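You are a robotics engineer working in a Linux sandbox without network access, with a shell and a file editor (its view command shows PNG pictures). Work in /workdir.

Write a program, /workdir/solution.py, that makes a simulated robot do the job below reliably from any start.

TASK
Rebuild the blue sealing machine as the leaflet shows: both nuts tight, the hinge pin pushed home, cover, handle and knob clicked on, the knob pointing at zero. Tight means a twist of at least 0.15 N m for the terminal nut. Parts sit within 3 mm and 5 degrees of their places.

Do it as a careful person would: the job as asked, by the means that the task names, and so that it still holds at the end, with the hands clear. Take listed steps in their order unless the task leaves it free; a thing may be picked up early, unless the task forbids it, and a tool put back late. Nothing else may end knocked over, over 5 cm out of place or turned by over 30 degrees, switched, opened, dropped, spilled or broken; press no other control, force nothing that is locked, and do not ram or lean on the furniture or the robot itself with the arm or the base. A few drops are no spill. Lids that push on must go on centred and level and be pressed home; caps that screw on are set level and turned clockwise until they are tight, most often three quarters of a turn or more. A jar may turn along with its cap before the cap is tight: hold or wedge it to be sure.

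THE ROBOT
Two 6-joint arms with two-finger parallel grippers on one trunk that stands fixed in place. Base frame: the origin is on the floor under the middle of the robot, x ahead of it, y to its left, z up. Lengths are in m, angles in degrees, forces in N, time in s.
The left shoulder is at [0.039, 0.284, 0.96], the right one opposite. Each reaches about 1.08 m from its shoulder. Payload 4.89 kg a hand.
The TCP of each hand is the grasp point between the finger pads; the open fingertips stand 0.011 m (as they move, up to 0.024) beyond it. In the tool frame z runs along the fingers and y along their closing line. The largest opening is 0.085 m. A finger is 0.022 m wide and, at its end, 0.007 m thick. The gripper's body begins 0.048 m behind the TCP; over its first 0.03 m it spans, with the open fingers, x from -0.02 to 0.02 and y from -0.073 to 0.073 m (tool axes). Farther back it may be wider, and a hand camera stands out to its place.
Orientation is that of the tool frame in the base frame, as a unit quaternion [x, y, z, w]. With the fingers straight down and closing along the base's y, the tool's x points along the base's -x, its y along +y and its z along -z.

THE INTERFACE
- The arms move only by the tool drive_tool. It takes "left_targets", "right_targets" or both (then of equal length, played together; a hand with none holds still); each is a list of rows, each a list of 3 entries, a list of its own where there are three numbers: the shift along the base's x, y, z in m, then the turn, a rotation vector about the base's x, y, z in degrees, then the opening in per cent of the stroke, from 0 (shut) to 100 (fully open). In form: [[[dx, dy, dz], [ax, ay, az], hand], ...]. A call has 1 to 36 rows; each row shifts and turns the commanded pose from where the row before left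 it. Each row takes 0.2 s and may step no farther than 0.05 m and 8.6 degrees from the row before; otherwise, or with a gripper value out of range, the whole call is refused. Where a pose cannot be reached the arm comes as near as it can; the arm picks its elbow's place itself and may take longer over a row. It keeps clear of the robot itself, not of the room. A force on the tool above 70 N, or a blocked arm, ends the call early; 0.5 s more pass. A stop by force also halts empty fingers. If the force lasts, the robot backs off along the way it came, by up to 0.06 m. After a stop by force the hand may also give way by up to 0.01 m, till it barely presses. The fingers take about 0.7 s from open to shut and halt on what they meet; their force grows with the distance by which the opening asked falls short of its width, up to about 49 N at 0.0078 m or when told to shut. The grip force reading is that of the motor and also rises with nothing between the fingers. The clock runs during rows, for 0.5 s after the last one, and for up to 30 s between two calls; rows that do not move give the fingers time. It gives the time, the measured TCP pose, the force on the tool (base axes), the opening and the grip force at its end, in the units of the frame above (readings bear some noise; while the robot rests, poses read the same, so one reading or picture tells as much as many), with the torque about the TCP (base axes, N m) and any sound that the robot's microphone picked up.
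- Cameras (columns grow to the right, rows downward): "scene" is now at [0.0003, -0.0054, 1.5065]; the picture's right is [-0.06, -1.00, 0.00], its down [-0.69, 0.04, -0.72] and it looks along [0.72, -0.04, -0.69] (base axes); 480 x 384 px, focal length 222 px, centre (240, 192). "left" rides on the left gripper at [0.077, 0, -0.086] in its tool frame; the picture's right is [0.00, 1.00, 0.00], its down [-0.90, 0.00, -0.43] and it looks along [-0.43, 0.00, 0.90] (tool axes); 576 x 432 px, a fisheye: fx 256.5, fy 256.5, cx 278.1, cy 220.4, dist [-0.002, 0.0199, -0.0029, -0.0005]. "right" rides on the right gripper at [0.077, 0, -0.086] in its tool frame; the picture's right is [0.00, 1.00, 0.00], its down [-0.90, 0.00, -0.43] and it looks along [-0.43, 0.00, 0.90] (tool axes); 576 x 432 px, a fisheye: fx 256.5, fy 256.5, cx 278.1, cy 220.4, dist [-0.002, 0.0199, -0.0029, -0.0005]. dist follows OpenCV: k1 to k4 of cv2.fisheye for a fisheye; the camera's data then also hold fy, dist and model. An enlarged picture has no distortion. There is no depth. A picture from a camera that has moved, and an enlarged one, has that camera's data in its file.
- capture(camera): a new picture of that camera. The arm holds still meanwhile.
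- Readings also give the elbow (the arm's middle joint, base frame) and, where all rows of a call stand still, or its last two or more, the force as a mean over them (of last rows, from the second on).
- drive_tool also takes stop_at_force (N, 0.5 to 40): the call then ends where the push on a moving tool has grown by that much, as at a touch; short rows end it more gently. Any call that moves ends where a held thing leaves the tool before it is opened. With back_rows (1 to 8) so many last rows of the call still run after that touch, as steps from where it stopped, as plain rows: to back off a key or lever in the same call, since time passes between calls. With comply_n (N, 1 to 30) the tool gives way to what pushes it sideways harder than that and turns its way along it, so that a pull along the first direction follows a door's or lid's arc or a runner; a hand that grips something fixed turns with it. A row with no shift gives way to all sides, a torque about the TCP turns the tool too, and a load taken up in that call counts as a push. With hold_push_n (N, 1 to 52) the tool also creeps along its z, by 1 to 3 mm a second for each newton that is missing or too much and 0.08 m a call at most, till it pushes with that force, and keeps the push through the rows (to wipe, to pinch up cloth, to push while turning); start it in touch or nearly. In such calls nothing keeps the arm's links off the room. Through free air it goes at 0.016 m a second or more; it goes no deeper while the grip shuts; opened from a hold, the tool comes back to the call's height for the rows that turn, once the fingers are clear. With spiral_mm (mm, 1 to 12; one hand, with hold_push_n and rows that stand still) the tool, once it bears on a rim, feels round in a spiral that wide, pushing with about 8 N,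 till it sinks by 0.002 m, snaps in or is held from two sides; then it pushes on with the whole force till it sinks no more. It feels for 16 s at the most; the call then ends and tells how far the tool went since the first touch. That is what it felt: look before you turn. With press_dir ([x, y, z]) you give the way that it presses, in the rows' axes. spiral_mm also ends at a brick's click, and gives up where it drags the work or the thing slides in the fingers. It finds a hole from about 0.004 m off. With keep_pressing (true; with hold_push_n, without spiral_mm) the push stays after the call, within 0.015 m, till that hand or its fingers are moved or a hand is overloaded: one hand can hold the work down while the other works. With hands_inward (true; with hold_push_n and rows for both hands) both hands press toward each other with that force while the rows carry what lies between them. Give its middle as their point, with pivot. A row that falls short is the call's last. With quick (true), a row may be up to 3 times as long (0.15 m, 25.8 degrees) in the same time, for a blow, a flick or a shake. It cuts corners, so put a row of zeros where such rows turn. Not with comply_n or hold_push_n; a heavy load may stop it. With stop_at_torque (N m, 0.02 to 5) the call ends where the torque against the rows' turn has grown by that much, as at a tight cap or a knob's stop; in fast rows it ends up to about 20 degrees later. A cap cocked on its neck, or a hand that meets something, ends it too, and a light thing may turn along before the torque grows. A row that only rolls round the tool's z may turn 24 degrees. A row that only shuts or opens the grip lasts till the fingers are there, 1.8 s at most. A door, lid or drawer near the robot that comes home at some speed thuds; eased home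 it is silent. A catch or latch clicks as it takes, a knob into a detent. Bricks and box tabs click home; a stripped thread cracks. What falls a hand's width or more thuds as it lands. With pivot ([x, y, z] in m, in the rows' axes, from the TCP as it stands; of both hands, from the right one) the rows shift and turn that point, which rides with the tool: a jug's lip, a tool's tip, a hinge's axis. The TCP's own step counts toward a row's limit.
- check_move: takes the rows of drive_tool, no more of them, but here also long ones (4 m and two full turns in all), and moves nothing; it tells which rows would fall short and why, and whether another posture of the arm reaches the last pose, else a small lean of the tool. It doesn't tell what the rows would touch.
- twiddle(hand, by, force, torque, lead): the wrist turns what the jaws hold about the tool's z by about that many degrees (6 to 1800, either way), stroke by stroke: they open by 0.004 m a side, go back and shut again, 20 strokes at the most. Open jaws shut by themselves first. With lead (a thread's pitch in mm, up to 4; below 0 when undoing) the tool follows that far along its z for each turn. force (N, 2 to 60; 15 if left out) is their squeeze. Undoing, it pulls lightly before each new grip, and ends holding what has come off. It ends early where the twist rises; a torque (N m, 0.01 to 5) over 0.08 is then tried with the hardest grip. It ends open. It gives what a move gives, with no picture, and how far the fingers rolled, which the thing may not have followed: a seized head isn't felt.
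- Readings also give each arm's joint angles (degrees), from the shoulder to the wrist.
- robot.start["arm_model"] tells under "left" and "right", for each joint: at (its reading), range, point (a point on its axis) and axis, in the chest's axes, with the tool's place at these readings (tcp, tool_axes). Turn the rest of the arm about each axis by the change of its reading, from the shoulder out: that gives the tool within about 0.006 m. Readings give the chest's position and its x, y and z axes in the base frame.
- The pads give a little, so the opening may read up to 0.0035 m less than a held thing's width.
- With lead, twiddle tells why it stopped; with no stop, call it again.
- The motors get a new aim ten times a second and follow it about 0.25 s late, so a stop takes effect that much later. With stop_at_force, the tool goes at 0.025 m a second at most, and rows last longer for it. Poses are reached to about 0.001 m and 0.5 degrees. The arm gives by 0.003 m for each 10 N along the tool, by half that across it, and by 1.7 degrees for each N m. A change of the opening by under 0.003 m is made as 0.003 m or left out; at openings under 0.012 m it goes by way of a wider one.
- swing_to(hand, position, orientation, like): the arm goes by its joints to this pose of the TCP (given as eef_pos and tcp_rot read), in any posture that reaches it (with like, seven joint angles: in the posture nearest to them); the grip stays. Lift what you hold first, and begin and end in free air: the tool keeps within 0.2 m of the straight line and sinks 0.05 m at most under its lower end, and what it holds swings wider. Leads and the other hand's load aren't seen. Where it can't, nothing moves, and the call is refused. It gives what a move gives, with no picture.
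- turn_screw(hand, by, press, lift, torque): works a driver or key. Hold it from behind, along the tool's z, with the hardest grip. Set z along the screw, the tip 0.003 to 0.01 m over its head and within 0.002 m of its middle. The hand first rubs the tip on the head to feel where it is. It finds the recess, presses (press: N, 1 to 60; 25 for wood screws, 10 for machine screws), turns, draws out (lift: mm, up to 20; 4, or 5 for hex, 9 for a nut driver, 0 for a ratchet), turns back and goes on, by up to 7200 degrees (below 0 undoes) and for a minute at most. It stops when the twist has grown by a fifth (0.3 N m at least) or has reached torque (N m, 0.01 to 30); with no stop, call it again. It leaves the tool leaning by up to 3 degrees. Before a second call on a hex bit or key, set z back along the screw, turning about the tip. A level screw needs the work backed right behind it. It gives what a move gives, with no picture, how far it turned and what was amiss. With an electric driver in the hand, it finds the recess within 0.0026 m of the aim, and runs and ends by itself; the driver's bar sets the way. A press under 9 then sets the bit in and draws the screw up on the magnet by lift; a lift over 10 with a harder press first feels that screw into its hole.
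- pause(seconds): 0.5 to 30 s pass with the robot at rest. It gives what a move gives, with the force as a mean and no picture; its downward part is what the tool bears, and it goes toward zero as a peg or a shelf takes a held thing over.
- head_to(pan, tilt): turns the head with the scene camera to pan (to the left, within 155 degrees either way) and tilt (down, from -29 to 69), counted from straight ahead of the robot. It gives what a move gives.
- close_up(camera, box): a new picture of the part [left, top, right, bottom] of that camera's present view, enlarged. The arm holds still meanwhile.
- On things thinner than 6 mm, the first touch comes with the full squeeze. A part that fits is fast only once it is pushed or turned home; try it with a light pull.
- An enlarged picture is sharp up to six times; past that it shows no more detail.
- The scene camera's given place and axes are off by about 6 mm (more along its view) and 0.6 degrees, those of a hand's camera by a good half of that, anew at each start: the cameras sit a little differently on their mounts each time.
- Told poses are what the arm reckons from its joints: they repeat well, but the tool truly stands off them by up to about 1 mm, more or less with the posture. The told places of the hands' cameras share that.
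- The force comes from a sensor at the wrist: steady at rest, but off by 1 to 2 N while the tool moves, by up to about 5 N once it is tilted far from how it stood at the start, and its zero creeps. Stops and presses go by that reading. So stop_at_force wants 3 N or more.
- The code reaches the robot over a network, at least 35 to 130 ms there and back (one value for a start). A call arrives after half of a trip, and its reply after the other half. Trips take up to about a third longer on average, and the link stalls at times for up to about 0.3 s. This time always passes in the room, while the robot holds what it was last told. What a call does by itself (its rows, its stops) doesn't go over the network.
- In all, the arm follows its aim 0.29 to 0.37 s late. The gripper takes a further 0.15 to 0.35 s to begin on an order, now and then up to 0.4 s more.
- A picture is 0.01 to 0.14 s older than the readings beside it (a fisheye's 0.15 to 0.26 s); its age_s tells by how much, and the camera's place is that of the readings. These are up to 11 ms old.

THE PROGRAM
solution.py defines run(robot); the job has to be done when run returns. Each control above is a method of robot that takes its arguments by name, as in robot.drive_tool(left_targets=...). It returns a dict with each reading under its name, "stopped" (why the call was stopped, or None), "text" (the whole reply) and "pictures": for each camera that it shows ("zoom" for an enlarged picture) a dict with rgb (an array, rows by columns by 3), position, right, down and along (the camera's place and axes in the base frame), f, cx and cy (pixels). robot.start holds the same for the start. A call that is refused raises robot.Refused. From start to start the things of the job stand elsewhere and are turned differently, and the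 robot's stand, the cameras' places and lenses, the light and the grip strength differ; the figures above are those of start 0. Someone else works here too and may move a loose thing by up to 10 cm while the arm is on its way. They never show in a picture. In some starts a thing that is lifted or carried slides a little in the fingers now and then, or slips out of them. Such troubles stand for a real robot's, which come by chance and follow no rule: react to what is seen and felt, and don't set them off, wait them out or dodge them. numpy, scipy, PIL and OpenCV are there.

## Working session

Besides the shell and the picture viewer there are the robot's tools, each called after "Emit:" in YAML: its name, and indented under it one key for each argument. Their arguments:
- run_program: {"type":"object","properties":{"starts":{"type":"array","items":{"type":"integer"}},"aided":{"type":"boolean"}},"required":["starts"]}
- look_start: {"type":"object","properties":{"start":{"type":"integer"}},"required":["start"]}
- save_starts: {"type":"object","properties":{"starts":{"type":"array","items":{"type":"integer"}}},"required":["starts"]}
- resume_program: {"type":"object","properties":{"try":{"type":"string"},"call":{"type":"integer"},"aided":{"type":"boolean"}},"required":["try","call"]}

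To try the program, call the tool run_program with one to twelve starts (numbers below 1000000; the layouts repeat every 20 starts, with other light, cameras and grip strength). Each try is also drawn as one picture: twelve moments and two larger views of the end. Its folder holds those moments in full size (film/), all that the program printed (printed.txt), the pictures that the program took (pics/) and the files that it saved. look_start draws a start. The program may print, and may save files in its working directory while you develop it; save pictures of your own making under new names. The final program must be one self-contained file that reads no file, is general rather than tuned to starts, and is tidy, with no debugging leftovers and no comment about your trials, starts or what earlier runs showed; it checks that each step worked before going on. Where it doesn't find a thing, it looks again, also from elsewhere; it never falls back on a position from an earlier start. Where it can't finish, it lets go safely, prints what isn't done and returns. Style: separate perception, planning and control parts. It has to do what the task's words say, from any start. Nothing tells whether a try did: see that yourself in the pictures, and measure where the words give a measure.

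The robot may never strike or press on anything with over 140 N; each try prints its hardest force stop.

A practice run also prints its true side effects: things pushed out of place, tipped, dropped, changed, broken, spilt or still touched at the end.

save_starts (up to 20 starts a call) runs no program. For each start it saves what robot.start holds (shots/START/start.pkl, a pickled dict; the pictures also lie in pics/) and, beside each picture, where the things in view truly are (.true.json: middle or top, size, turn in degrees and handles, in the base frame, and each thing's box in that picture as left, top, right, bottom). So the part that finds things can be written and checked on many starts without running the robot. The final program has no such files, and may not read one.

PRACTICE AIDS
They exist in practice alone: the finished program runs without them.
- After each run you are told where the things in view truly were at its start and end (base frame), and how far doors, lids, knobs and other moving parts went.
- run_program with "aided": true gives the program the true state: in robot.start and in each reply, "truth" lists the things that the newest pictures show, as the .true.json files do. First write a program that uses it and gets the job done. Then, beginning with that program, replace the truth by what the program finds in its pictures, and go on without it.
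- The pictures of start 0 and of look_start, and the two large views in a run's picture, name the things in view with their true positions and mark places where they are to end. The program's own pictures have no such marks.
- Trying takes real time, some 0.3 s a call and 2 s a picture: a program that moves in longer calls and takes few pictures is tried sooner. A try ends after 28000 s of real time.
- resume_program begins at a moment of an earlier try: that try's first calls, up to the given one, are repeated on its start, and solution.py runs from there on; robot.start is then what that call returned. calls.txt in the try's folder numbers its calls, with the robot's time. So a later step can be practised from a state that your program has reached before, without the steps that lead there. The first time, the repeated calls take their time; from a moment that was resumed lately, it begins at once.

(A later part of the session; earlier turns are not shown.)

```bash
cd /workdir; ./lg 036_start13 all | awk '($1>=105)' | cut -c1-120; for s in 2 3; do grep -B3 -A9 'left the tool.*heard' runs/036_start$s/log.txt | cut -c1-130; done
```

```text
 109  165    f017_held d -0.5 0.0 0.2 -0.1 -0.1 0.0 sup 0.82 n 218
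 109  165    f018_held d -0.5 0.0 0.2 -0.1 -0.1 0.0 sup 0.83 n 218
 109  165    f019_machine d 0.4 -0.3 -0.1 -0.1 -0.2 -0.0 sup 0.79 n 386
 111  169   aligned -0.09 -0.22 -0.03 0.05 -0.23 0.11
 113  171       0.2 -0.1 4.8 -0.3 -0.1 0.1 F 0 0 0 M -0.07 0.05 0.05 gap 13.9
 114  172       0.2 -0.1 3.4 -0.3 -0.1 0.1 F 0 0 0 M -0.10 0.04 0.09 gap 13.9
 115  173       0.2 -0.2 0.9 -0.3 -0.1 0.1 F 0 0 -0 M -0.01 0.05 0.07 gap 13.9
 116  174       0.2 -0.1 0.1 -0.3 -0.1 0.1 F 0 -0 2 M 0.01 0.08 0.09 gap 13.9
 117  175       0.2 -0.2 0.1 -0.3 -0.1 0.1 F -1 -0 4 M 0.05 0.06 0.08 gap 13.9
 118  176       0.2 -0.2 0.1 -0.3 -0.1 0.1 F -2 -1 6 M 0.06 0.04 0.08 gap 13.9
 119  176        F -1 -0 4 M 0.00 0.07 0.09 gap 13.9
 120  178        F 0 0 3 M 0.03 0.07 0.08 gap 13.9
 126  182    f020_machine d -0.0 -0.0 -0.0 0.1 -0.1 0.1 sup 0.71 n 854
 126  182   TRUE insulating bar 0.889 -0.055 0.785 yaw -92.0 tilt 0 z [0.779, 0.791]
 126  182 ===== strip real 295 cpu 27
 126  182  plan right lean -20 yaw 0 at 0 0 5 cost 1.0 src 0.748 -0.050 0.747 88 
 129  189    f021_loose d 0.1 -0.7 -0.3 -0.0 0.0 0.1 sup 0.85 n 243
 129  189    f022_loose d -0.1 0.0 0.1 0.0 -0.0 -0.0 sup 0.85 n 161
 132  191    f023_loose d 0.2 0.1 0.1 -0.0 -0.0 -0.0 sup 0.85 n 262
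 132  191    f024_loose d -0.1 0.0 0.0 -0.0 -0.0 -0.0 sup 0.85 n 165
 134  196   shut gap 4.8 force 45
 141  208    f025_held d -0.6 0.2 0.2 -0.0 -0.1 -0.1 sup 0.71 n 309
 141  208    f026_held d -0.5 0.2 3.0 -0.0 -1.6 -0.1 sup 0.74 n 296
 141  208    f027_machine d -0.3 0.6 -0.3 0.1 0.1 -0.0 sup 0.87 n 229
 146  216   aligned 0.37 -0.06 0.09 0.20 -0.05 0.03
 148  218       0.0 0.4 15.9 -0.1 -0.0 0.1 F -0 -0 -0 M -0.06 0.02 0.03 gap 4.8
 149  219       0.0 0.4 13.8 -0.1 -0.0 0.1 F -0 -0 0 M -0.05 0.02 0.04 gap 4.8
 150  220       0.0 0.4 11.7 -0.1 -0.0 0.1 F 0 -0 -0 M -0.02 0.10 0.06 gap 4.8
 151  221       0.2 0.1 9.9 -0.1 -0.0 0.1 F -0 -0 -0 M -0.04 0.07 0.08 gap 4.8
 152  222       0.1 0.5 7.7 -0.1 -0.0 0.1 F -1 -0 -0 M -0.02 0.03 0.07 gap 4.8
 153  223       0.1 0.3 5.9 -0.1 -0.0 0.1 F -0 -1 -0 M 0.03 0.07 0.09 gap 4.8
 154  224       0.1 0.2 3.7 -0.1 -0.0 0.1 F -0 -0 -0 M -0.02 0.01 0.06 gap 4.8
 155  225       0.2 0.3 1.6 -0.1 -0.0 0.1 F -0 -0 -0 M -0.01 0.08 0.06 gap 4.8
 156  226       -0.0 0.4 0.7 -0.1 -0.1 -0.0 F -1 0 2 M -0.06 0.02 0.05 gap 4.8
 157  227       -0.0 0.0 0.8 0.0 -0.0 -0.1 F -0 -0 4 M -0.05 0.06 0.05 gap 4.8
 158  228       -0.0 0.1 0.7 -0.1 -0.1 0.0 F -2 -0 6 M -0.04 0.05 0.04 gap 4.8
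 159  229        F -1 -0 4 M -0.04 0.07 0.05 gap 4.8
 160  230        F -0 0 3 M -0.04 0.05 0.06 gap 4.8
 166  234    f028_machine d -0.1 -0.1 0.2 0.1 0.1 0.1 sup 0.34 n 346
 166  234    f029_machine d 3.8 -0.6 1.3 -0.1 -0.1 -0.1 sup 0.29 n 344
 167  241    ! drive_tool stopped: None heard: thud, thud
 168  241    f030_fit_body d -0.0 0.0 -0.0 0.0 0.0 0.0 sup 0.78 n 217
 171  251    f031_fit_body d 0.0 -0.0 -0.0 0.0 0.0 0.0 sup 0.83 n 207
 171  251 SETBACK the machine was not made out under the hand
 171  251   TRUE heating strip 0.306 -0.274 0.004 yaw 103.0 tilt 178 z [0.0, 0.009]
 171  251   TRUE strip cover 0.843 0.233 0.738 yaw -88.0 tilt 0 z [0.73, 0.746]
 175  256   TRUE heating strip 0.306 -0.274 0.004 yaw 103.0 tilt 178 z [0.0, 0.009]
 175  256   TRUE strip cover 0.843 0.233 0.738 yaw -88.0 tilt 0 z [0.73, 0.746]
 158  216    f031_loose d 0.8 0.2 -0.2 -0.0 -0.0 -0.0 sup 0.84 n 48
 161  218    f032_loose d 0.3 0.1 -0.2 -0.0 0.0 -0.0 sup 0.82 n 48
 163  222   shut gap 22.8 force 37
 164  224    ! drive_tool stopped: stopped in row 4 (left hand): the held thing left the tool; the commanded pose is now the measu
 164  224 SETBACK the left arm was stopped (stopped in row 4 (left hand): the held thing left the tool; the commanded pose is now 
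 164  224   TRUE terminal nut 0.898 0.160 0.736 yaw 100.0 tilt 0 z [0.73, 0.743]
 164  224   TRUE terminal nut 0.858 0.090 0.736 yaw 38.0 tilt 180 z [0.73, 0.743]
 168  228   TRUE terminal nut 0.898 0.160 0.736 yaw 100.0 tilt 0 z [0.73, 0.743]
 168  228   TRUE terminal nut 0.858 0.090 0.736 yaw 38.0 tilt 180 z [0.73, 0.743]
 176  234  find first nut 0.852 0.089 0.730 3
 176  234  plan left lean 30 yaw 0 at 0 0 11 cost 2.2 src 0.852 0.089 0.730 3 
 180  243    f033_loose d 4.5 0.8 -2.9 -0.0 0.0 -0.1 sup 0.64 n 49
 183  245    f034_loose d 0.5 0.1 -0.2 -0.0 -0.0 -0.0 sup 0.57 n 49
 149  198    f028_loose d 0.7 -1.4 -0.8 0.0 0.0 -0.0 sup 0.82 n 49
 152  200    f029_loose d 0.3 0.2 0.2 -0.0 -0.0 -0.0 sup 0.81 n 48
 154  204   shut gap 22.9 force 50
 156  208    ! drive_tool stopped: stopped in row 8 (left hand): the held thing left the tool; the commanded pose is now the measu
 156  208 SETBACK the left arm was stopped (stopped in row 8 (left hand): the held thing left the tool; the commanded pose is now 
 156  208   TRUE terminal nut 0.697 0.109 0.776 yaw -166.0 tilt 0 z [0.77, 0.783]
 160  212   TRUE terminal nut 0.697 0.109 0.776 yaw -166.0 tilt 0 z [0.77, 0.783]
 168  217  find first nut 0.679 0.103 0.730 6
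 168  217  plan left lean 0 yaw 0 at 0 0 8 cost 0.0 src 0.679 0.103 0.730 6 
 171  224    f030_loose d 3.8 -1.3 0.5 -0.0 0.0 -0.0 sup 0.63 n 49
 174  226    f031_loose d -0.2 0.2 0.2 0.0 0.0 -0.0 sup 0.56 n 48
 176  230   shut gap 22.3 force 50
 182  236    f032_held d -1.5 -0.1 -0.3 -0.0 1.2 -0.0 sup 0.36 n 134
```

View /workdir/runs/036_start13/film.png

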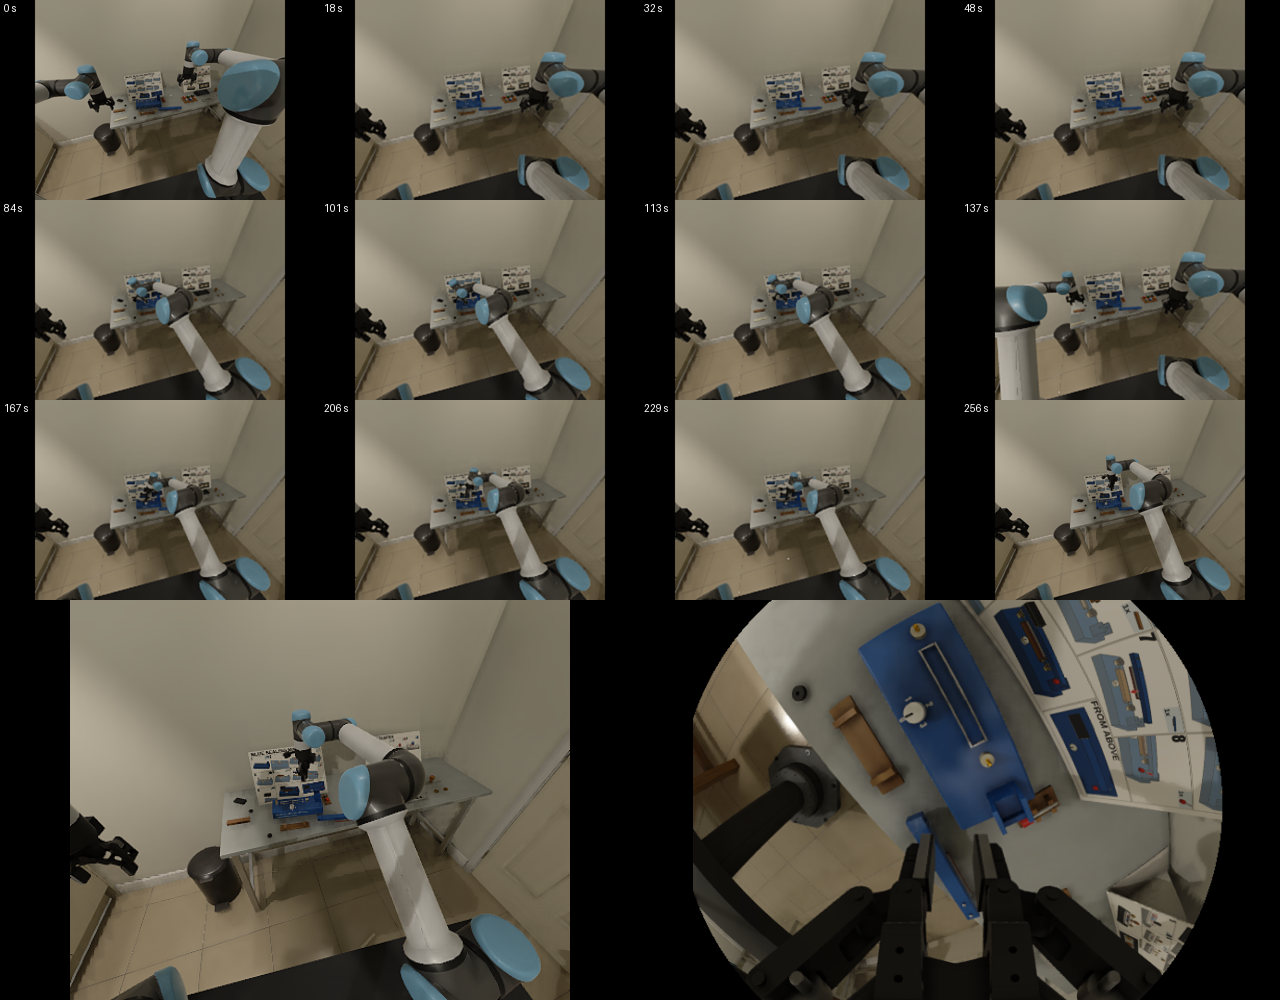

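```bash
cd /workdir && wc -l src/*.py && cat src/i_task.py
```

```text
    91 src/a_geometry.py
   164 src/b_solids.py
   219 src/c_models.py
   211 src/d_fit.py
   204 src/e_find.py
   153 src/f_eyes.py
   358 src/g_plan.py
   196 src/h_control.py
   524 src/i_task.py
  2120 total
# ======================================================================
# The job: finding things
# ======================================================================

class Scout:
    """Finds the machine, the leaflet and the loose parts."""

    def __init__(self, arms, gauge):
        self.arms, self.gauge = arms, gauge
        self.rig, self.planner, self.eyes, self.world = arms.rig, arms.planner, gauge.eyes, gauge.world

    def survey(self):
        self.arms.park(*HANDS)
        for hand in HANDS:
            self.calibrate(hand)
        self.find_machine()
        self.from_head(sorted(PARTS.values(), key=lambda part: -np.ptp(corners_of(part.solids))))

    def calibrate(self, hand):
        for gaps, yaw in (((FULL_GAP, 55 * MM), 0), ((70 * MM, 40 * MM), 60), ((FULL_GAP, 62 * MM), -60)):
            self.arms.move(hand, PARKED[hand] @ turn(Z, yaw))
            shots = []
            for gap in gaps:
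                self.rig.set_gap(hand, gap)
                self.rig.rest()
                shots.append(self.eyes.finger_sight(hand))
            if self.eyes.calibrate(hand, shots):
                return
        raise Setback(f"the {hand} camera does not make out its fingers")

    def find_machine(self):
        """Find the body with the head, then look at it with a hand, and set the head's camera right by that."""
        world, (pan, tilt) = self.world, self.rig.reading["head pan, tilt"]
        for height, aside in itertools.product(TABLE_HEIGHTS, (0, 25, -25)):
            if aside or self.rig.reading["head pan, tilt"] != [pan, tilt]:
                self.rig.call("head_to", pan=pan + aside, tilt=tilt)
            wide = self.eyes.wide("scene")
            ahead = wide.eye + wide.camera[:3, 2] * (height - wide.eye[2]) / wide.camera[2, 2]
            guess = Chart([wide], ahead, 0.5, 7 * MM).seek(BODY, 360, least=0.6)
            if guess is None:
                continue
            close = self.eyes.close("scene", apply(guess, grid((-0.19, 0.19), (-0.2, 0.2), [0.03])))
            fit = fit_body([close], guess)
            if fit.support > 0.65:
                break
        else:
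            raise Setback("the machine's body is not in sight")
        world.body = level(fit.at)
        world.leaflet = find_leaflet([wide, close], world.body)
        seen = world.body
        self.inspect_body()
        self.eyes.correct("scene", close, seen, level(world.body))
        world.leaflet = level(world.body) @ inverse(seen) @ world.leaflet
        world.trodden += list(apply(world.body, corners_of(BODY[:1])))

    def inspect_body(self):
        world = self.world
        for heights in ((0.15, 0.18), (0.21, 0.25)):
            outlook = self.planner.overlook(apply(world.body, DECK * MM * Z), heights)
            if outlook is not None:
                self.arms.travel(*outlook, FULL_GAP)
                views = self.gauge.views(outlook[0])
                fit = fit_body(views, level(world.body), world.assembly(), yaws=(0,))
                if fit.support > 0.6:
                    world.body = fit.at
                    return
        raise Setback("the hands' cameras do not make out the machine's body")

    def refind_machine(self):
        """Find the body anew after it has been moved."""
        world = self.world
        self.arms.park(*HANDS)
        close = self.eyes.close("scene", apply(world.body, grid((-0.27, 0.27), (-0.2, 0.2), [0.03])))
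        solids = world.assembly()
        guess = Chart([close], world.body[:3, 3], 0.3, 5 * MM).seek(solids, 360, least=0.6)
        if guess is not None:
            world.body = level(fit_body([close], guess, solids).at)
        self.inspect_body()

    def chart(self, views, centre, radius):
        return Chart([view.behind(view.blinds + self.world.standing()) for view in views],
                     np.r_[centre[:2], self.world.table], radius)

    def from_head(self, parts):
        """Seek parts all round the machine with the head's camera. Tells whether all were found."""
        world = self.world
        self.arms.park(*HANDS)
        chart = self.chart(self.eyes.tiles(world.body[:3, 3], 0.55), world.body[:3, 3], 0.6)
        found = [world.find(part, chart) for part in parts]
        world.clutter = chart.clutter(world.lying())
        return all(found)

    def seek(self, part, views=(), near=None):
        """Find a part that is not where it was: in the pictures at hand, from the head, then from place to place."""
        world = self.world
        world.loose.pop(part.name, None)
        if (views and world.find(part, self.chart(views, near, 0.17))) or self.from_head([part]):
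            return
        ring = [apply(world.body @ turn(Z, yaw), 0.27 * X) for yaw in range(0, 360, 40)]
        for point in ([] if near is None else [near]) + ring:
            outlook = self.planner.overlook(np.r_[point[:2], world.table], (0.16, 0.2, 0.25))
            if outlook is not None:
                self.arms.travel(*outlook, FULL_GAP)
                if world.find(part, self.chart(self.gauge.views(outlook[0]), point, 0.22)):
                    return
        raise Setback("it is nowhere in sight")


# ======================================================================
# The job: putting the parts in
# ======================================================================

TABLE_HEIGHTS = (0.73, 0.80, 0.66)
ATTEMPTS = 7
SNUG, TIGHT = 0.06, 0.19
OFFSETS = [(0, 0), (0, 0)] + [(radius, angle) for radius in (0.7, 1.4) for angle in (0, 180, 90, 270)]


class Fitter:
    """Puts one part into the machine, and makes it fast."""

    def __init__(self, scout, part):
        self.scout, self.part = scout, part
        self.arms, self.gauge, self.rig = scout.arms, scout.gauge, scout.rig
        self.planner, self.world = scout.planner, scout.world
        self.plan = self.hold = self.held = None
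        self.shunned = []

    def install(self):
        for attempts_left in reversed(range(ATTEMPTS)):
            try:
                while self.part.name not in self.world.fitted:
                    self.approach()
                    self.take()
                    if self.plan.stage is None:
                        self.insert()
                    else:
                        self.put_down(self.plan.stage @ self.plan.alike)
                return self.secure()
            except Setback as setback:
                print(f"{self.part.name}: {setback}")
                self.recover()
                if not attempts_left:
                    raise

    def recover(self):
        """Come clear with empty hands, and put back a part that is still held."""
        if self.hold is None:
            return
        if self.held is not None and self.rig.holds(self.hold):
            self.shunned.append(self.hold)
            self.put_down(self.plan.source)
        else:
            if self.held is not None:
                self.world.loose.pop(self.part.name, None)
            self.rig.set_gap(self.hold.hand, self.hold.open_gap)
            self.arms.lift(self.hold.hand)
        self.hold = self.held = None

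    # ---- taking

    def approach(self):
        """Bring a hand over the loose part, until what it sees agrees with where it is about to grip."""
        part, world = self.part, self.world
        if part.name not in world.loose:
            self.scout.seek(part)
        for _ in range(5):
            plan = self.planner.transfer(part, self.shunned)
            if plan is None:
                del world.loose[part.name]
                raise Setback("no hand can take it where it lies")
            hand = plan.hold.hand
            self.arms.travel(hand, moved(plan.source @ plan.hold.pick, LIFT * Z), plan.hold.open_gap)
            for looks in range(4):
                before, views = world.loose[part.name], self.gauge.views(hand)
                if not self.gauge.loose(views, part):
                    self.scout.seek(part, views, before[:3, 3])
                    break
                distance, angle = apart(before, world.loose[part.name])
                plan.source = world.loose[part.name] @ inverse(before) @ plan.source
                if distance > 10 * MM or angle > 10:
                    break
                if looks and distance < 1.5 * MM and angle < 4:
                    self.plan, self.hold = plan, plan.hold
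                    return
                self.rig.line(hand, moved(plan.source @ plan.hold.pick, 0.65 * LIFT * Z))
        raise Setback("it is not made out from close by")

    def take(self):
        hold, source = self.hold, self.plan.source
        self.arms.reach_down(hold.hand, source @ hold.pick)
        self.arms.shut_on(hold)
        self.held = inverse(hold.tool)
        self.arms.take_up(hold.hand, placed(self.part.solids, self.held), self.part.name)

    def carry(self, at):
        """Take the held part to a pose."""
        self.arms.travel(self.hold.hand, at @ inverse(self.held), None, placed(self.part.solids, self.held), self.part.name)
        if not self.rig.holds(self.hold):
            raise Setback("it has left the fingers")

    def put_down(self, at):
        hand = self.hold.hand
        self.carry(moved(at, LIFT * Z))
        self.measure_held(self.gauge.views(hand))
        self.arms.set_down(hand, at @ inverse(self.held))
        self.world.loose[self.part.name] = level(self.rig.tool(hand) @ self.held)
        self.release()

    def release(self):
        self.held = None
        self.arms.let_go(self.hold)

    # ---- inserting

    def measure_held(self, views):
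        tool = self.rig.tool(self.hold.hand)
        at = self.gauge.held(views, self.part, self.hold, tool @ self.held)
        if at is not None:
            self.held = inverse(tool) @ at
        return at is not None

    def held_pose(self):
        return self.rig.tool(self.hold.hand) @ self.held

    def goal(self, back, aside=(0, 0, 0)):
        """The tool's pose for the held part to be so far before its way's end."""
        return moved(self.planner.poised(self.part, back), aside) @ self.plan.alike @ inverse(self.held)

    def remaining(self):
        """How far the held part still has to go along its way."""
        end, probes = self.planner.poised(self.part, 0) @ self.plan.alike, np.array(self.part.probes) * MM
        return (apply(end, probes) - apply(self.held_pose(), probes)).mean(0) @ self.planner.way(self.part)

    def sight(self):
        """Measure the held part and what takes it in the same pictures."""
        part, world = self.part, self.world
        views = self.gauge.views(self.hold.hand, apply(self.held_pose(), np.array(part.probes) * MM))
        if not self.rig.holds(self.hold):
            raise Setback("it has left the fingers")
        if not self.measure_held(views):
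            raise Setback("it is not made out between the fingers")
        load = placed(part.solids, self.held_pose())
        if not self.gauge.machine(views, load):
            raise Setback("the machine is not made out under the hand")
        if part.carrier:
            carrier = self.gauge.fitted(views, PARTS[part.carrier], world.body @ world.fitted[part.carrier], load,
                                        (1, 2, 1), (0.3, 0.3, 1))
            if carrier is not None:
                world.fitted[part.carrier] = inverse(world.body) @ carrier

    def insert(self):
        part, hand, depth = self.part, self.hold.hand, self.part.depth * MM
        self.carry(self.planner.poised(part, depth + HOVER) @ self.plan.alike)
        for radius, angle in OFFSETS:
            for _ in range(3):
                self.sight()
                distance, twist = apart(self.rig.tool(hand), self.goal(depth + HOVER))
                if distance < 4 * MM and twist < 4:
                    break
                self.rig.line(hand, self.goal(depth + HOVER))
            way = self.planner.way(part)
            aside = turn(way, angle)[:3, :3] @ unit(np.cross(way, self.world.body[:3, 0] + 0.5 * Z * (1 - abs(way[2]))))
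            self.rig.align(hand, self.goal(depth + 3 * MM, radius * MM * aside), way,
                           apply(self.held, np.array(part.probes) * MM))
            self.rig.tare(hand)
            if self.push_in(way):
                return self.leave()
            self.rig.ease(hand)
            self.rig.line(hand, moved(self.rig.tool(hand), -(depth + HOVER - self.remaining()) * way))
        raise Setback("it does not go in")

    def push_in(self, way):
        """Feel the part into its seat. Tells whether it got there."""
        part, hand, rig = self.part, self.hold.hand, self.rig
        upright = rig.tool(hand)
        rig.press(hand, way, 5, self.remaining() + 3 * MM)
        if self.remaining() > (part.depth - 2) * MM and not rig.snapped:
            return False
        if part.clicks:
            rig.press(hand, way, 26, self.remaining() + 3 * MM)
            rig.rock(hand, upright, self.held_pose()[:3, 3], 0.7, 5 if part.round else 0.5)
        elif self.remaining() > part.slack * MM:
            rig.press(hand, way, 9, self.remaining() + 3 * MM)
        return rig.snapped or self.remaining() < part.slack * MM

    def leave(self):
        part, world = self.part, self.world
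        if self.rig.snapped:
            world.clicked.add(part.name)
        world.fitted[part.name] = inverse(world.body) @ world.seat(part)
        del world.loose[part.name]
        self.release()

    # ---- making fast

    def secure(self):
        part = self.part
        if part.clicks and part.name not in self.world.clicked:
            self.press_home()
        self.inspect()

    def stand_over(self, hold):
        """Bring a hand over the fitted part, and measure the machine from there."""
        self.hold = hold
        if hold is None:
            raise Setback("no hand can get at it in the machine")
        self.arms.travel(hold.hand, moved(self.world.seat(self.part) @ hold.tool, LIFT * Z), hold.open_gap)
        return self.look_at_seat()

    def look_at_seat(self):
        views = self.gauge.views(self.hold.hand, apply(self.world.seat(self.part), np.array(self.part.probes) * MM))
        if not self.gauge.machine(views):
            self.scout.refind_machine()
            raise Setback("the machine was not made out under the hand")
        return views

    def inspect(self, views=None):
        """Check that the part sits in its place, and tell how it is off. If not, it counts as loose again."""
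        part, world = self.part, self.world
        views = views or self.look_at_seat()
        at = self.gauge.fitted(views, part, world.seat(part))
        error = None if at is None else inverse(world.seat(part)) @ at
        if part.name in world.clicked or (at is not None and self.sits(error)):
            return error
        del world.fitted[part.name]
        if at is not None:
            world.loose[part.name] = at
        raise Setback("it does not sit in its place")

    def sits(self, error):
        probes = np.array(self.part.probes) * MM
        off = apply(error, probes) - probes
        return np.linalg.norm(off[:, :2], axis=1).max() < 3 * MM and off[:, 2].max() < 3 * MM

    def press_home(self):
        """Press with the shut fingertips until it clicks."""
        part, rig = self.part, self.rig
        top = corners_of(part.solids)[:, 2].max() / MM
        hold = self.planner.hold_on_seat(part, Grip(0, top + 1, ALL_ROUND[::3]))
        self.stand_over(hold)
        rig.set_gap(hold.hand, 0)
        rig.line(hold.hand, moved(self.world.seat(part) @ hold.tool, 10 * MM * Z))
        rig.tare(hold.hand)
        upright = rig.tool(hold.hand)
        for force in (40, 55):
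            rig.press(hold.hand, -Z, force, 15 * MM)
            rig.rock(hold.hand, upright, apply(self.world.seat(part), top * MM * Z), 2, 6 if part.round else 2)
        rig.ease(hold.hand)
        self.arms.lift(hold.hand)
        rig.set_gap(hold.hand, 40 * MM)
        if not rig.snapped:
            self.inspect()
            raise Setback("it does not click")
        self.world.clicked.add(part.name)

    def swing(self, first, last, stride=8):
        """The tool's poses as it turns clockwise about the seat's axis from one angle to another."""
        seat, count = self.world.seat(self.part), int(abs(last - first) / stride) + 1
        return [seat @ turn(Z, -angle) @ self.hold.tool for angle in np.linspace(first, last, count + 1)]


class KnobFitter(Fitter):
    def secure(self):
        if self.part.name not in self.world.clicked:
            self.press_home()
        for _ in range(4):
            views = self.look_at_seat()
            error = self.inspect(views)
            seat = self.world.seat(self.part)
            knob = self.gauge.by_mark(views[-1], seat if error is None else seat @ error)
            off = wrap(heading(knob) - heading(seat))
            if abs(off) < 2.5:
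                return
            self.turn_by(off)
        raise Setback("it does not point at zero")

    def turn_by(self, angle):
        hold, sweep = self.planner.stroke(self.part) or (None, 0)
        self.stand_over(hold)
        first, angle = 0 if angle > 0 else sweep, np.clip(angle, -sweep, sweep)
        path = self.swing(first, first + angle, 4)
        self.rig.line(hold.hand, moved(path[0], LIFT * Z))
        self.arms.reach_down(hold.hand, path[0])
        self.rig.tare(hold.hand)
        self.arms.shut_on(hold)
        self.rig.follow(hold.hand, path)
        self.arms.let_go(hold)


class NutFitter(Fitter):
    def secure(self):
        """Run the nut down with a light grip, which slips before it can do harm, then tighten it by the torque."""
        rig = self.rig
        hold, self.sweep = self.planner.stroke(self.part) or (None, 0)
        self.stand_over(hold)
        self.offsets = np.zeros((2, 3))
        rig.line(hold.hand, moved(self.arc(0, 0)[0], 20 * MM * Z))
        self.arms.reach_down(hold.hand, self.arc(0, 0)[0])
        for _ in range(int((FREE_TURNS + 4) * 360 / self.sweep)):
            if self.run_down() > SNUG and self.tighten() > TIGHT:
                self.arms.lift(hold.hand)
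                self.inspect()
                return
        raise Setback("it does not get tight")

    def arc(self, first, last, stride=8, lead=0.0):
        """A swing that allows for where the stud's axis is felt to be at both ends of the sweep."""
        path = self.swing(first, last, stride)
        return [moved(tool, (1 - share) * self.offsets[0] + share * (self.offsets[1] - lead * Z))
                for tool, share in zip(path, np.linspace(first, last, len(path)) / self.sweep)]

    def loads(self):
        hand = self.hold.hand
        return np.r_[self.rig.force(hand), self.rig.twist(hand, self.world.seat(self.part)[:3, 3])]

    def unhand(self):
        """Open the fingers. Tells the force and the twist that they bore."""
        before = self.loads()
        self.rig.set_gap(self.hold.hand, self.hold.width + SPARE_GAP / 2)
        return before - self.loads()

    def run_down(self):
        """One stroke and back. Tells the twist at its end."""
        rig, hand, idle = self.rig, self.hold.hand, self.loads()
        rig.set_gap(hand, self.hold.width - 3.5 * MM)
        first = self.loads() - idle
        rig.play(hand, self.arc(0, self.sweep, lead=(PITCH * self.sweep / 360 + 0.3) * MM)[1:])
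        last = self.unhand()
        self.offsets += 0.3 * GIVE * np.array([first[:3], last[:3]]) * (X + Y)
        self.swing_back()
        return last[3]

    def swing_back(self):
        hand = self.hold.hand
        reached = wrap(heading(self.arc(0, 0)[0]) - heading(self.rig.tool(hand)))
        self.rig.follow(hand, self.arc(reached, 0, 16)[1:], quick=True)

    def tighten(self):
        """Turn by small steps with the full grip, until the twist is well over what is needed. Tells that twist."""
        rig, hand, idle = self.rig, self.hold.hand, self.loads()
        self.arms.shut_on(self.hold)
        for angle in range(5, self.sweep + 1, 5):
            rig.follow(hand, self.arc(angle - 5, angle)[1:])
            if (self.loads() - idle)[3] > TIGHT + 0.05:
                break
        twist = self.unhand()[3]
        self.swing_back()
        return twist


class ArmFitter(Fitter):
    def push_in(self, way):
        """Slide the raised arm's end between the cheeks, then lay the arm down."""
        part, hand, rig = self.part, self.hold.hand, self.rig
        rig.press(hand, way, 5, self.remaining())
        if self.remaining() > part.slack * MM:
            return False
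        seated = self.world.seat(part) @ inverse(self.held)
        if not rig.touch(hand, moved(seated, 2 * MM * Z), 4):
            rig.line(hand, moved(seated, 1.5 * MM * Z))
            rig.press(hand, -Z, 2.5, 4 * MM)
        return True

    def sits(self, error):
        off = np.abs(apply(error, np.array(self.part.probes[0]) * MM) / MM - self.part.probes[0])
        return off[0] < 1.5 and off[2] < 3.5


class PinFitter(Fitter):
    def push_in(self, way):
        """Push the pin in leg by leg, and look after each whether the body stood firm."""
        hand, rig = self.hold.hand, self.rig
        for _ in range(8):
            before = self.remaining()
            leg = 12 * MM if before > 14 * MM else before + 1.5 * MM
            rig.press(hand, way, 24, leg)
            self.gauge.machine(self.gauge.views(hand), placed(self.part.solids, self.held_pose()))
            if self.remaining() < MM or before - self.remaining() < leg / 3:
                break
        return self.remaining() < 20 * MM

    def secure(self):
        for _ in range(3):
            proud = self.proud()
            if proud < 1.5 * MM:
                return
            self.pinch(proud)
        raise Setback("it is not home")

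    def proud(self):
        """How far the pin's head is seen to stand off the cheek."""
        views, seat = self.look_at_seat(), self.world.seat(self.part)
        at = self.gauge.fitted(views, self.part, seat @ spot(0, -10, 0), play=(0, 12, 0), twist=(0, 0, 0))
        if at is None:
            raise Setback("it is not seen in the hinge")
        return -(inverse(seat) @ at)[1, 3]

    def pinch(self, proud):
        """Squeeze the head against the far cheek. The hand tilts, so that its far pad stays above the pin's tip."""
        rig, width = self.rig, 18.3 + 2 * CHEEK + proud / MM
        grip = Grip(width, -10.5, (0,), ((0, 2 * CHEEK - 13.7 - width / 2),))
        hold = self.planner.hold_on_seat(self.part, grip)
        raise Setback("no pinch yet")


FITTERS = {"knob": KnobFitter, "first nut": NutFitter, "second nut": NutFitter, "arm": ArmFitter, "pin": PinFitter}


def run(robot):
    rig, world = Rig(robot), World()
    arms = Arms(rig, Planner(robot.start, world))
    scout, to_do = Scout(arms, Gauge(Eyes(rig), world)), list(PARTS)
    try:
        scout.survey()
        while to_do:
            FITTERS.get(to_do[0], Fitter)(scout, PARTS[to_do[0]]).install()
            to_do.pop(0)
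    except Setback as setback:
        print(f"Gave up, because {setback}. Not done: {', '.join(to_do)}.")
    try:
        arms.park(*HANDS)
    except Setback as setback:
        print(f"The hands are not parked, because {setback}.")
```

```bash
cd /workdir && cat src/h_control.py
```

```text
# ======================================================================
# Control: the robot's readings, its plain moves, and moves by feel
# ======================================================================

GIVE = 0.25 * MM


class Setback(Exception):
    """A step did not work out."""


class Rig:
    """The robot with its latest readings."""

    def __init__(self, robot):
        self.robot = robot
        self.reading = robot.start
        self.openings = dict.fromkeys(HANDS, 100.0)
        self.zeros = dict.fromkeys(HANDS, np.zeros(3))
        self.snapped = False

    def call(self, control, **arguments):
        try:
            reply = getattr(self.robot, control)(**arguments)
        except self.robot.Refused as refusal:
            raise Setback(f"{control} was refused ({refusal})") from refusal
        self.reading = {**self.reading, **reply}
        self.snapped |= "snap" in str(reply.get("heard"))
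        return reply

    def tool(self, hand):
        return pose(self.reading[hand + "_eef_pos"], Rotation.from_quat(self.reading[hand + "_tcp_rot"]).as_matrix())

    def gap(self, hand):
        return self.reading[hand + "_finger_gap"]

    def force(self, hand):
        return np.array(self.reading[hand + "_force"]) - self.zeros[hand]

    def twist(self, hand, point):
        """The torque on the tool about the upright through a point."""
        return self.reading[hand + "_torque"][2] + np.cross(self.tool(hand)[:3, 3] - point, self.force(hand))[2]

    def rest(self, seconds=0.5):
        self.call("pause", seconds=seconds)

    def tare(self, hand):
        """Take the force that the resting tool feels now as none, and forget what was heard."""
        self.rest()
        self.zeros[hand] = np.array(self.reading[hand + "_mean force"])
        self.snapped = False

    def play(self, hand, path, **options):
        """Go through the poses, a row each. Tells why the robot stopped early, if it did."""
        rows, last = [], self.tool(hand)
        for at in path:
            roll = Rotation.from_matrix(at[:3, :3] @ last[:3, :3].T).as_rotvec(degrees=True)
            rows.append([(at[:3, 3] - last[:3, 3]).tolist(), roll.tolist(), self.openings[hand]])
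            last = at
        for first in range(0, len(rows), 36):
            stopped = self.call("drive_tool", **{hand + "_targets": rows[first:first + 36]}, **options)["stopped"]
            if stopped:
                return stopped
        return None

    def follow(self, hand, path, **options):
        """Go through poses in free air."""
        stopped = self.play(hand, path, **options)
        if stopped:
            raise Setback(f"the {hand} arm was stopped ({stopped})")

    def line(self, hand, goal, **options):
        self.follow(hand, straight(self.tool(hand), goal, 30 * MM), **options)

    def touch(self, hand, goal, force=5):
        """Go slowly toward a pose, and tell whether something was met on the way."""
        return bool(self.play(hand, straight(self.tool(hand), goal, 30 * MM), stop_at_force=force))

    def ask_gap(self, hand, gap):
        """Set the opening that the next moves will carry."""
        self.openings[hand] = float(np.clip(100 * gap / FULL_GAP, 0, 100))

    def set_gap(self, hand, gap):
        self.ask_gap(hand, gap)
        self.play(hand, [self.tool(hand)] * 3)

    def holds(self, hold):
        """Whether the shut fingers have a thing of the right width between them."""
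        return self.openings[hold.hand] == 0 and -4 * MM < self.gap(hold.hand) - hold.width < 2.5 * MM

    def align(self, hand, goal, way, probes, within=0.25 * MM):
        """Come to rest at a pose, so that the probes (tool frame) are in line along the way.

        The joints stick, so each try swings out a little and comes back.
        """
        self.line(hand, goal)
        for attempt in range(10):
            here = self.tool(hand)
            miss = apply(here, probes) - apply(goal, probes)
            if np.linalg.norm(np.cross(miss, way), axis=1).max() < within * (1 + attempt / 8):
                break
            aim = between(here, goal, 0.6)
            aside = turn(way, 137 * attempt)[:3, :3] @ unit(np.cross(way, X + Y + Z))
            out = moved(aim @ turn(Z, 1.5 * (-1) ** attempt), (2.5 * aside - 4 * way) * MM)
            self.follow(hand, [out, moved(aim, -3 * MM * way), aim])

    def press(self, hand, way, force, travel):
        """Push along a way in small steps, yielding to the sides, up to the force, the travel or a snap."""
        start = self.tool(hand)[:3, 3]
        for _ in range(60):
            felt = self.force(hand)
            push, left = -felt @ way, travel - (self.tool(hand)[:3, 3] - start) @ way
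            if self.snapped or push > force or left < 0.4 * MM:
                break
            aside = felt + push * way
            aside *= np.clip(1 - 1.0 / max(np.linalg.norm(aside), 1e-6), 0, 1)
            step = min(np.clip(2 * GIVE * (force - push), MM, 2 * MM), left) * way + np.clip(0.8 * GIVE * aside, -MM, MM)
            self.follow(hand, [moved(self.tool(hand), step)])

    def rock(self, hand, upright, point, tilt, twist):
        """Rock and twist the pressing tool about a point, so that what it presses on cannot stay cocked."""
        for side in (X, Y, unit(X + Y), unit(X - Y)):
            if self.snapped:
                break
            tool = self.tool(hand)
            centred = pose(rotation=upright[:3, :3] @ tool[:3, :3].T) @ moved(tool, -point)
            self.play(hand, [moved(turn(side, share * tilt) @ turn(Z, share * twist) @ centred, point)
                             for share in (0.5, 1, 0.5, 0, -0.5, -1, -0.5, 0)])

    def ease(self, hand):
        """Give way until the tool bears next to nothing, so that it will not lurch when it lets go."""
        for _ in range(5):
            felt = self.force(hand)
            if np.linalg.norm(felt) < 3:
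                break
            self.play(hand, [moved(self.tool(hand), GIVE * felt * np.array([0.5, 0.5, 1.0]))])


class Arms:
    """Moves along planned ways, and takes and leaves things. One hand works while the other is parked."""

    def __init__(self, rig, planner):
        self.rig, self.planner = rig, planner

    def park(self, *hands):
        for hand in hands:
            distance, angle = apart(self.rig.tool(hand), PARKED[hand])
            if distance > 10 * MM or angle > 5:
                self.move(hand, PARKED[hand])

    def travel(self, hand, goal, gap=None, load=(), but=None):
        self.park(other(hand))
        self.move(hand, goal, gap, load, but)

    def move(self, hand, goal, gap=None, load=(), but=None):
        rig = self.rig
        path = self.planner.route(hand, rig.tool(hand), goal, max(rig.gap(hand), gap or 0), load, but)
        if path is None:
            raise Setback(f"the {hand} arm has no free way")
        if gap is not None:
            rig.ask_gap(hand, gap)
        rig.follow(hand, path)
        if apart(rig.tool(hand), goal)[0] > MM:
            rig.line(hand, goal)
        if apart(rig.tool(hand), goal)[0] > 5 * MM:
            raise Setback(f"the {hand} arm fell short")

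    def lift(self, hand, height=LIFT):
        tool = self.rig.tool(hand)
        self.rig.line(hand, self.planner.raised(hand, tool, tool[2, 3] + height))

    def take_up(self, hand, load, but):
        self.rig.follow(hand, self.planner.lift_off(hand, self.rig.tool(hand), self.rig.gap(hand), load, but))

    def reach_down(self, hand, tool):
        if self.rig.touch(hand, tool):
            raise Setback("the fingers met something on the way down")

    def shut_on(self, hold):
        self.rig.set_gap(hold.hand, 0)
        if not self.rig.holds(hold):
            raise Setback("the fingers did not get hold of it")

    def let_go(self, hold):
        self.rig.ease(hold.hand)
        self.rig.set_gap(hold.hand, min(hold.width + SPARE_GAP / 2, FULL_GAP))
        self.lift(hold.hand)

    def set_down(self, hand, tool):
        """Lower what the hand holds until it stands."""
        self.rig.line(hand, moved(tool, 12 * MM * Z))
        self.rig.tare(hand)
        if not self.rig.touch(hand, moved(tool, 4 * MM * Z), 4):
            self.rig.press(hand, -Z, 2.5, 10 * MM)
```

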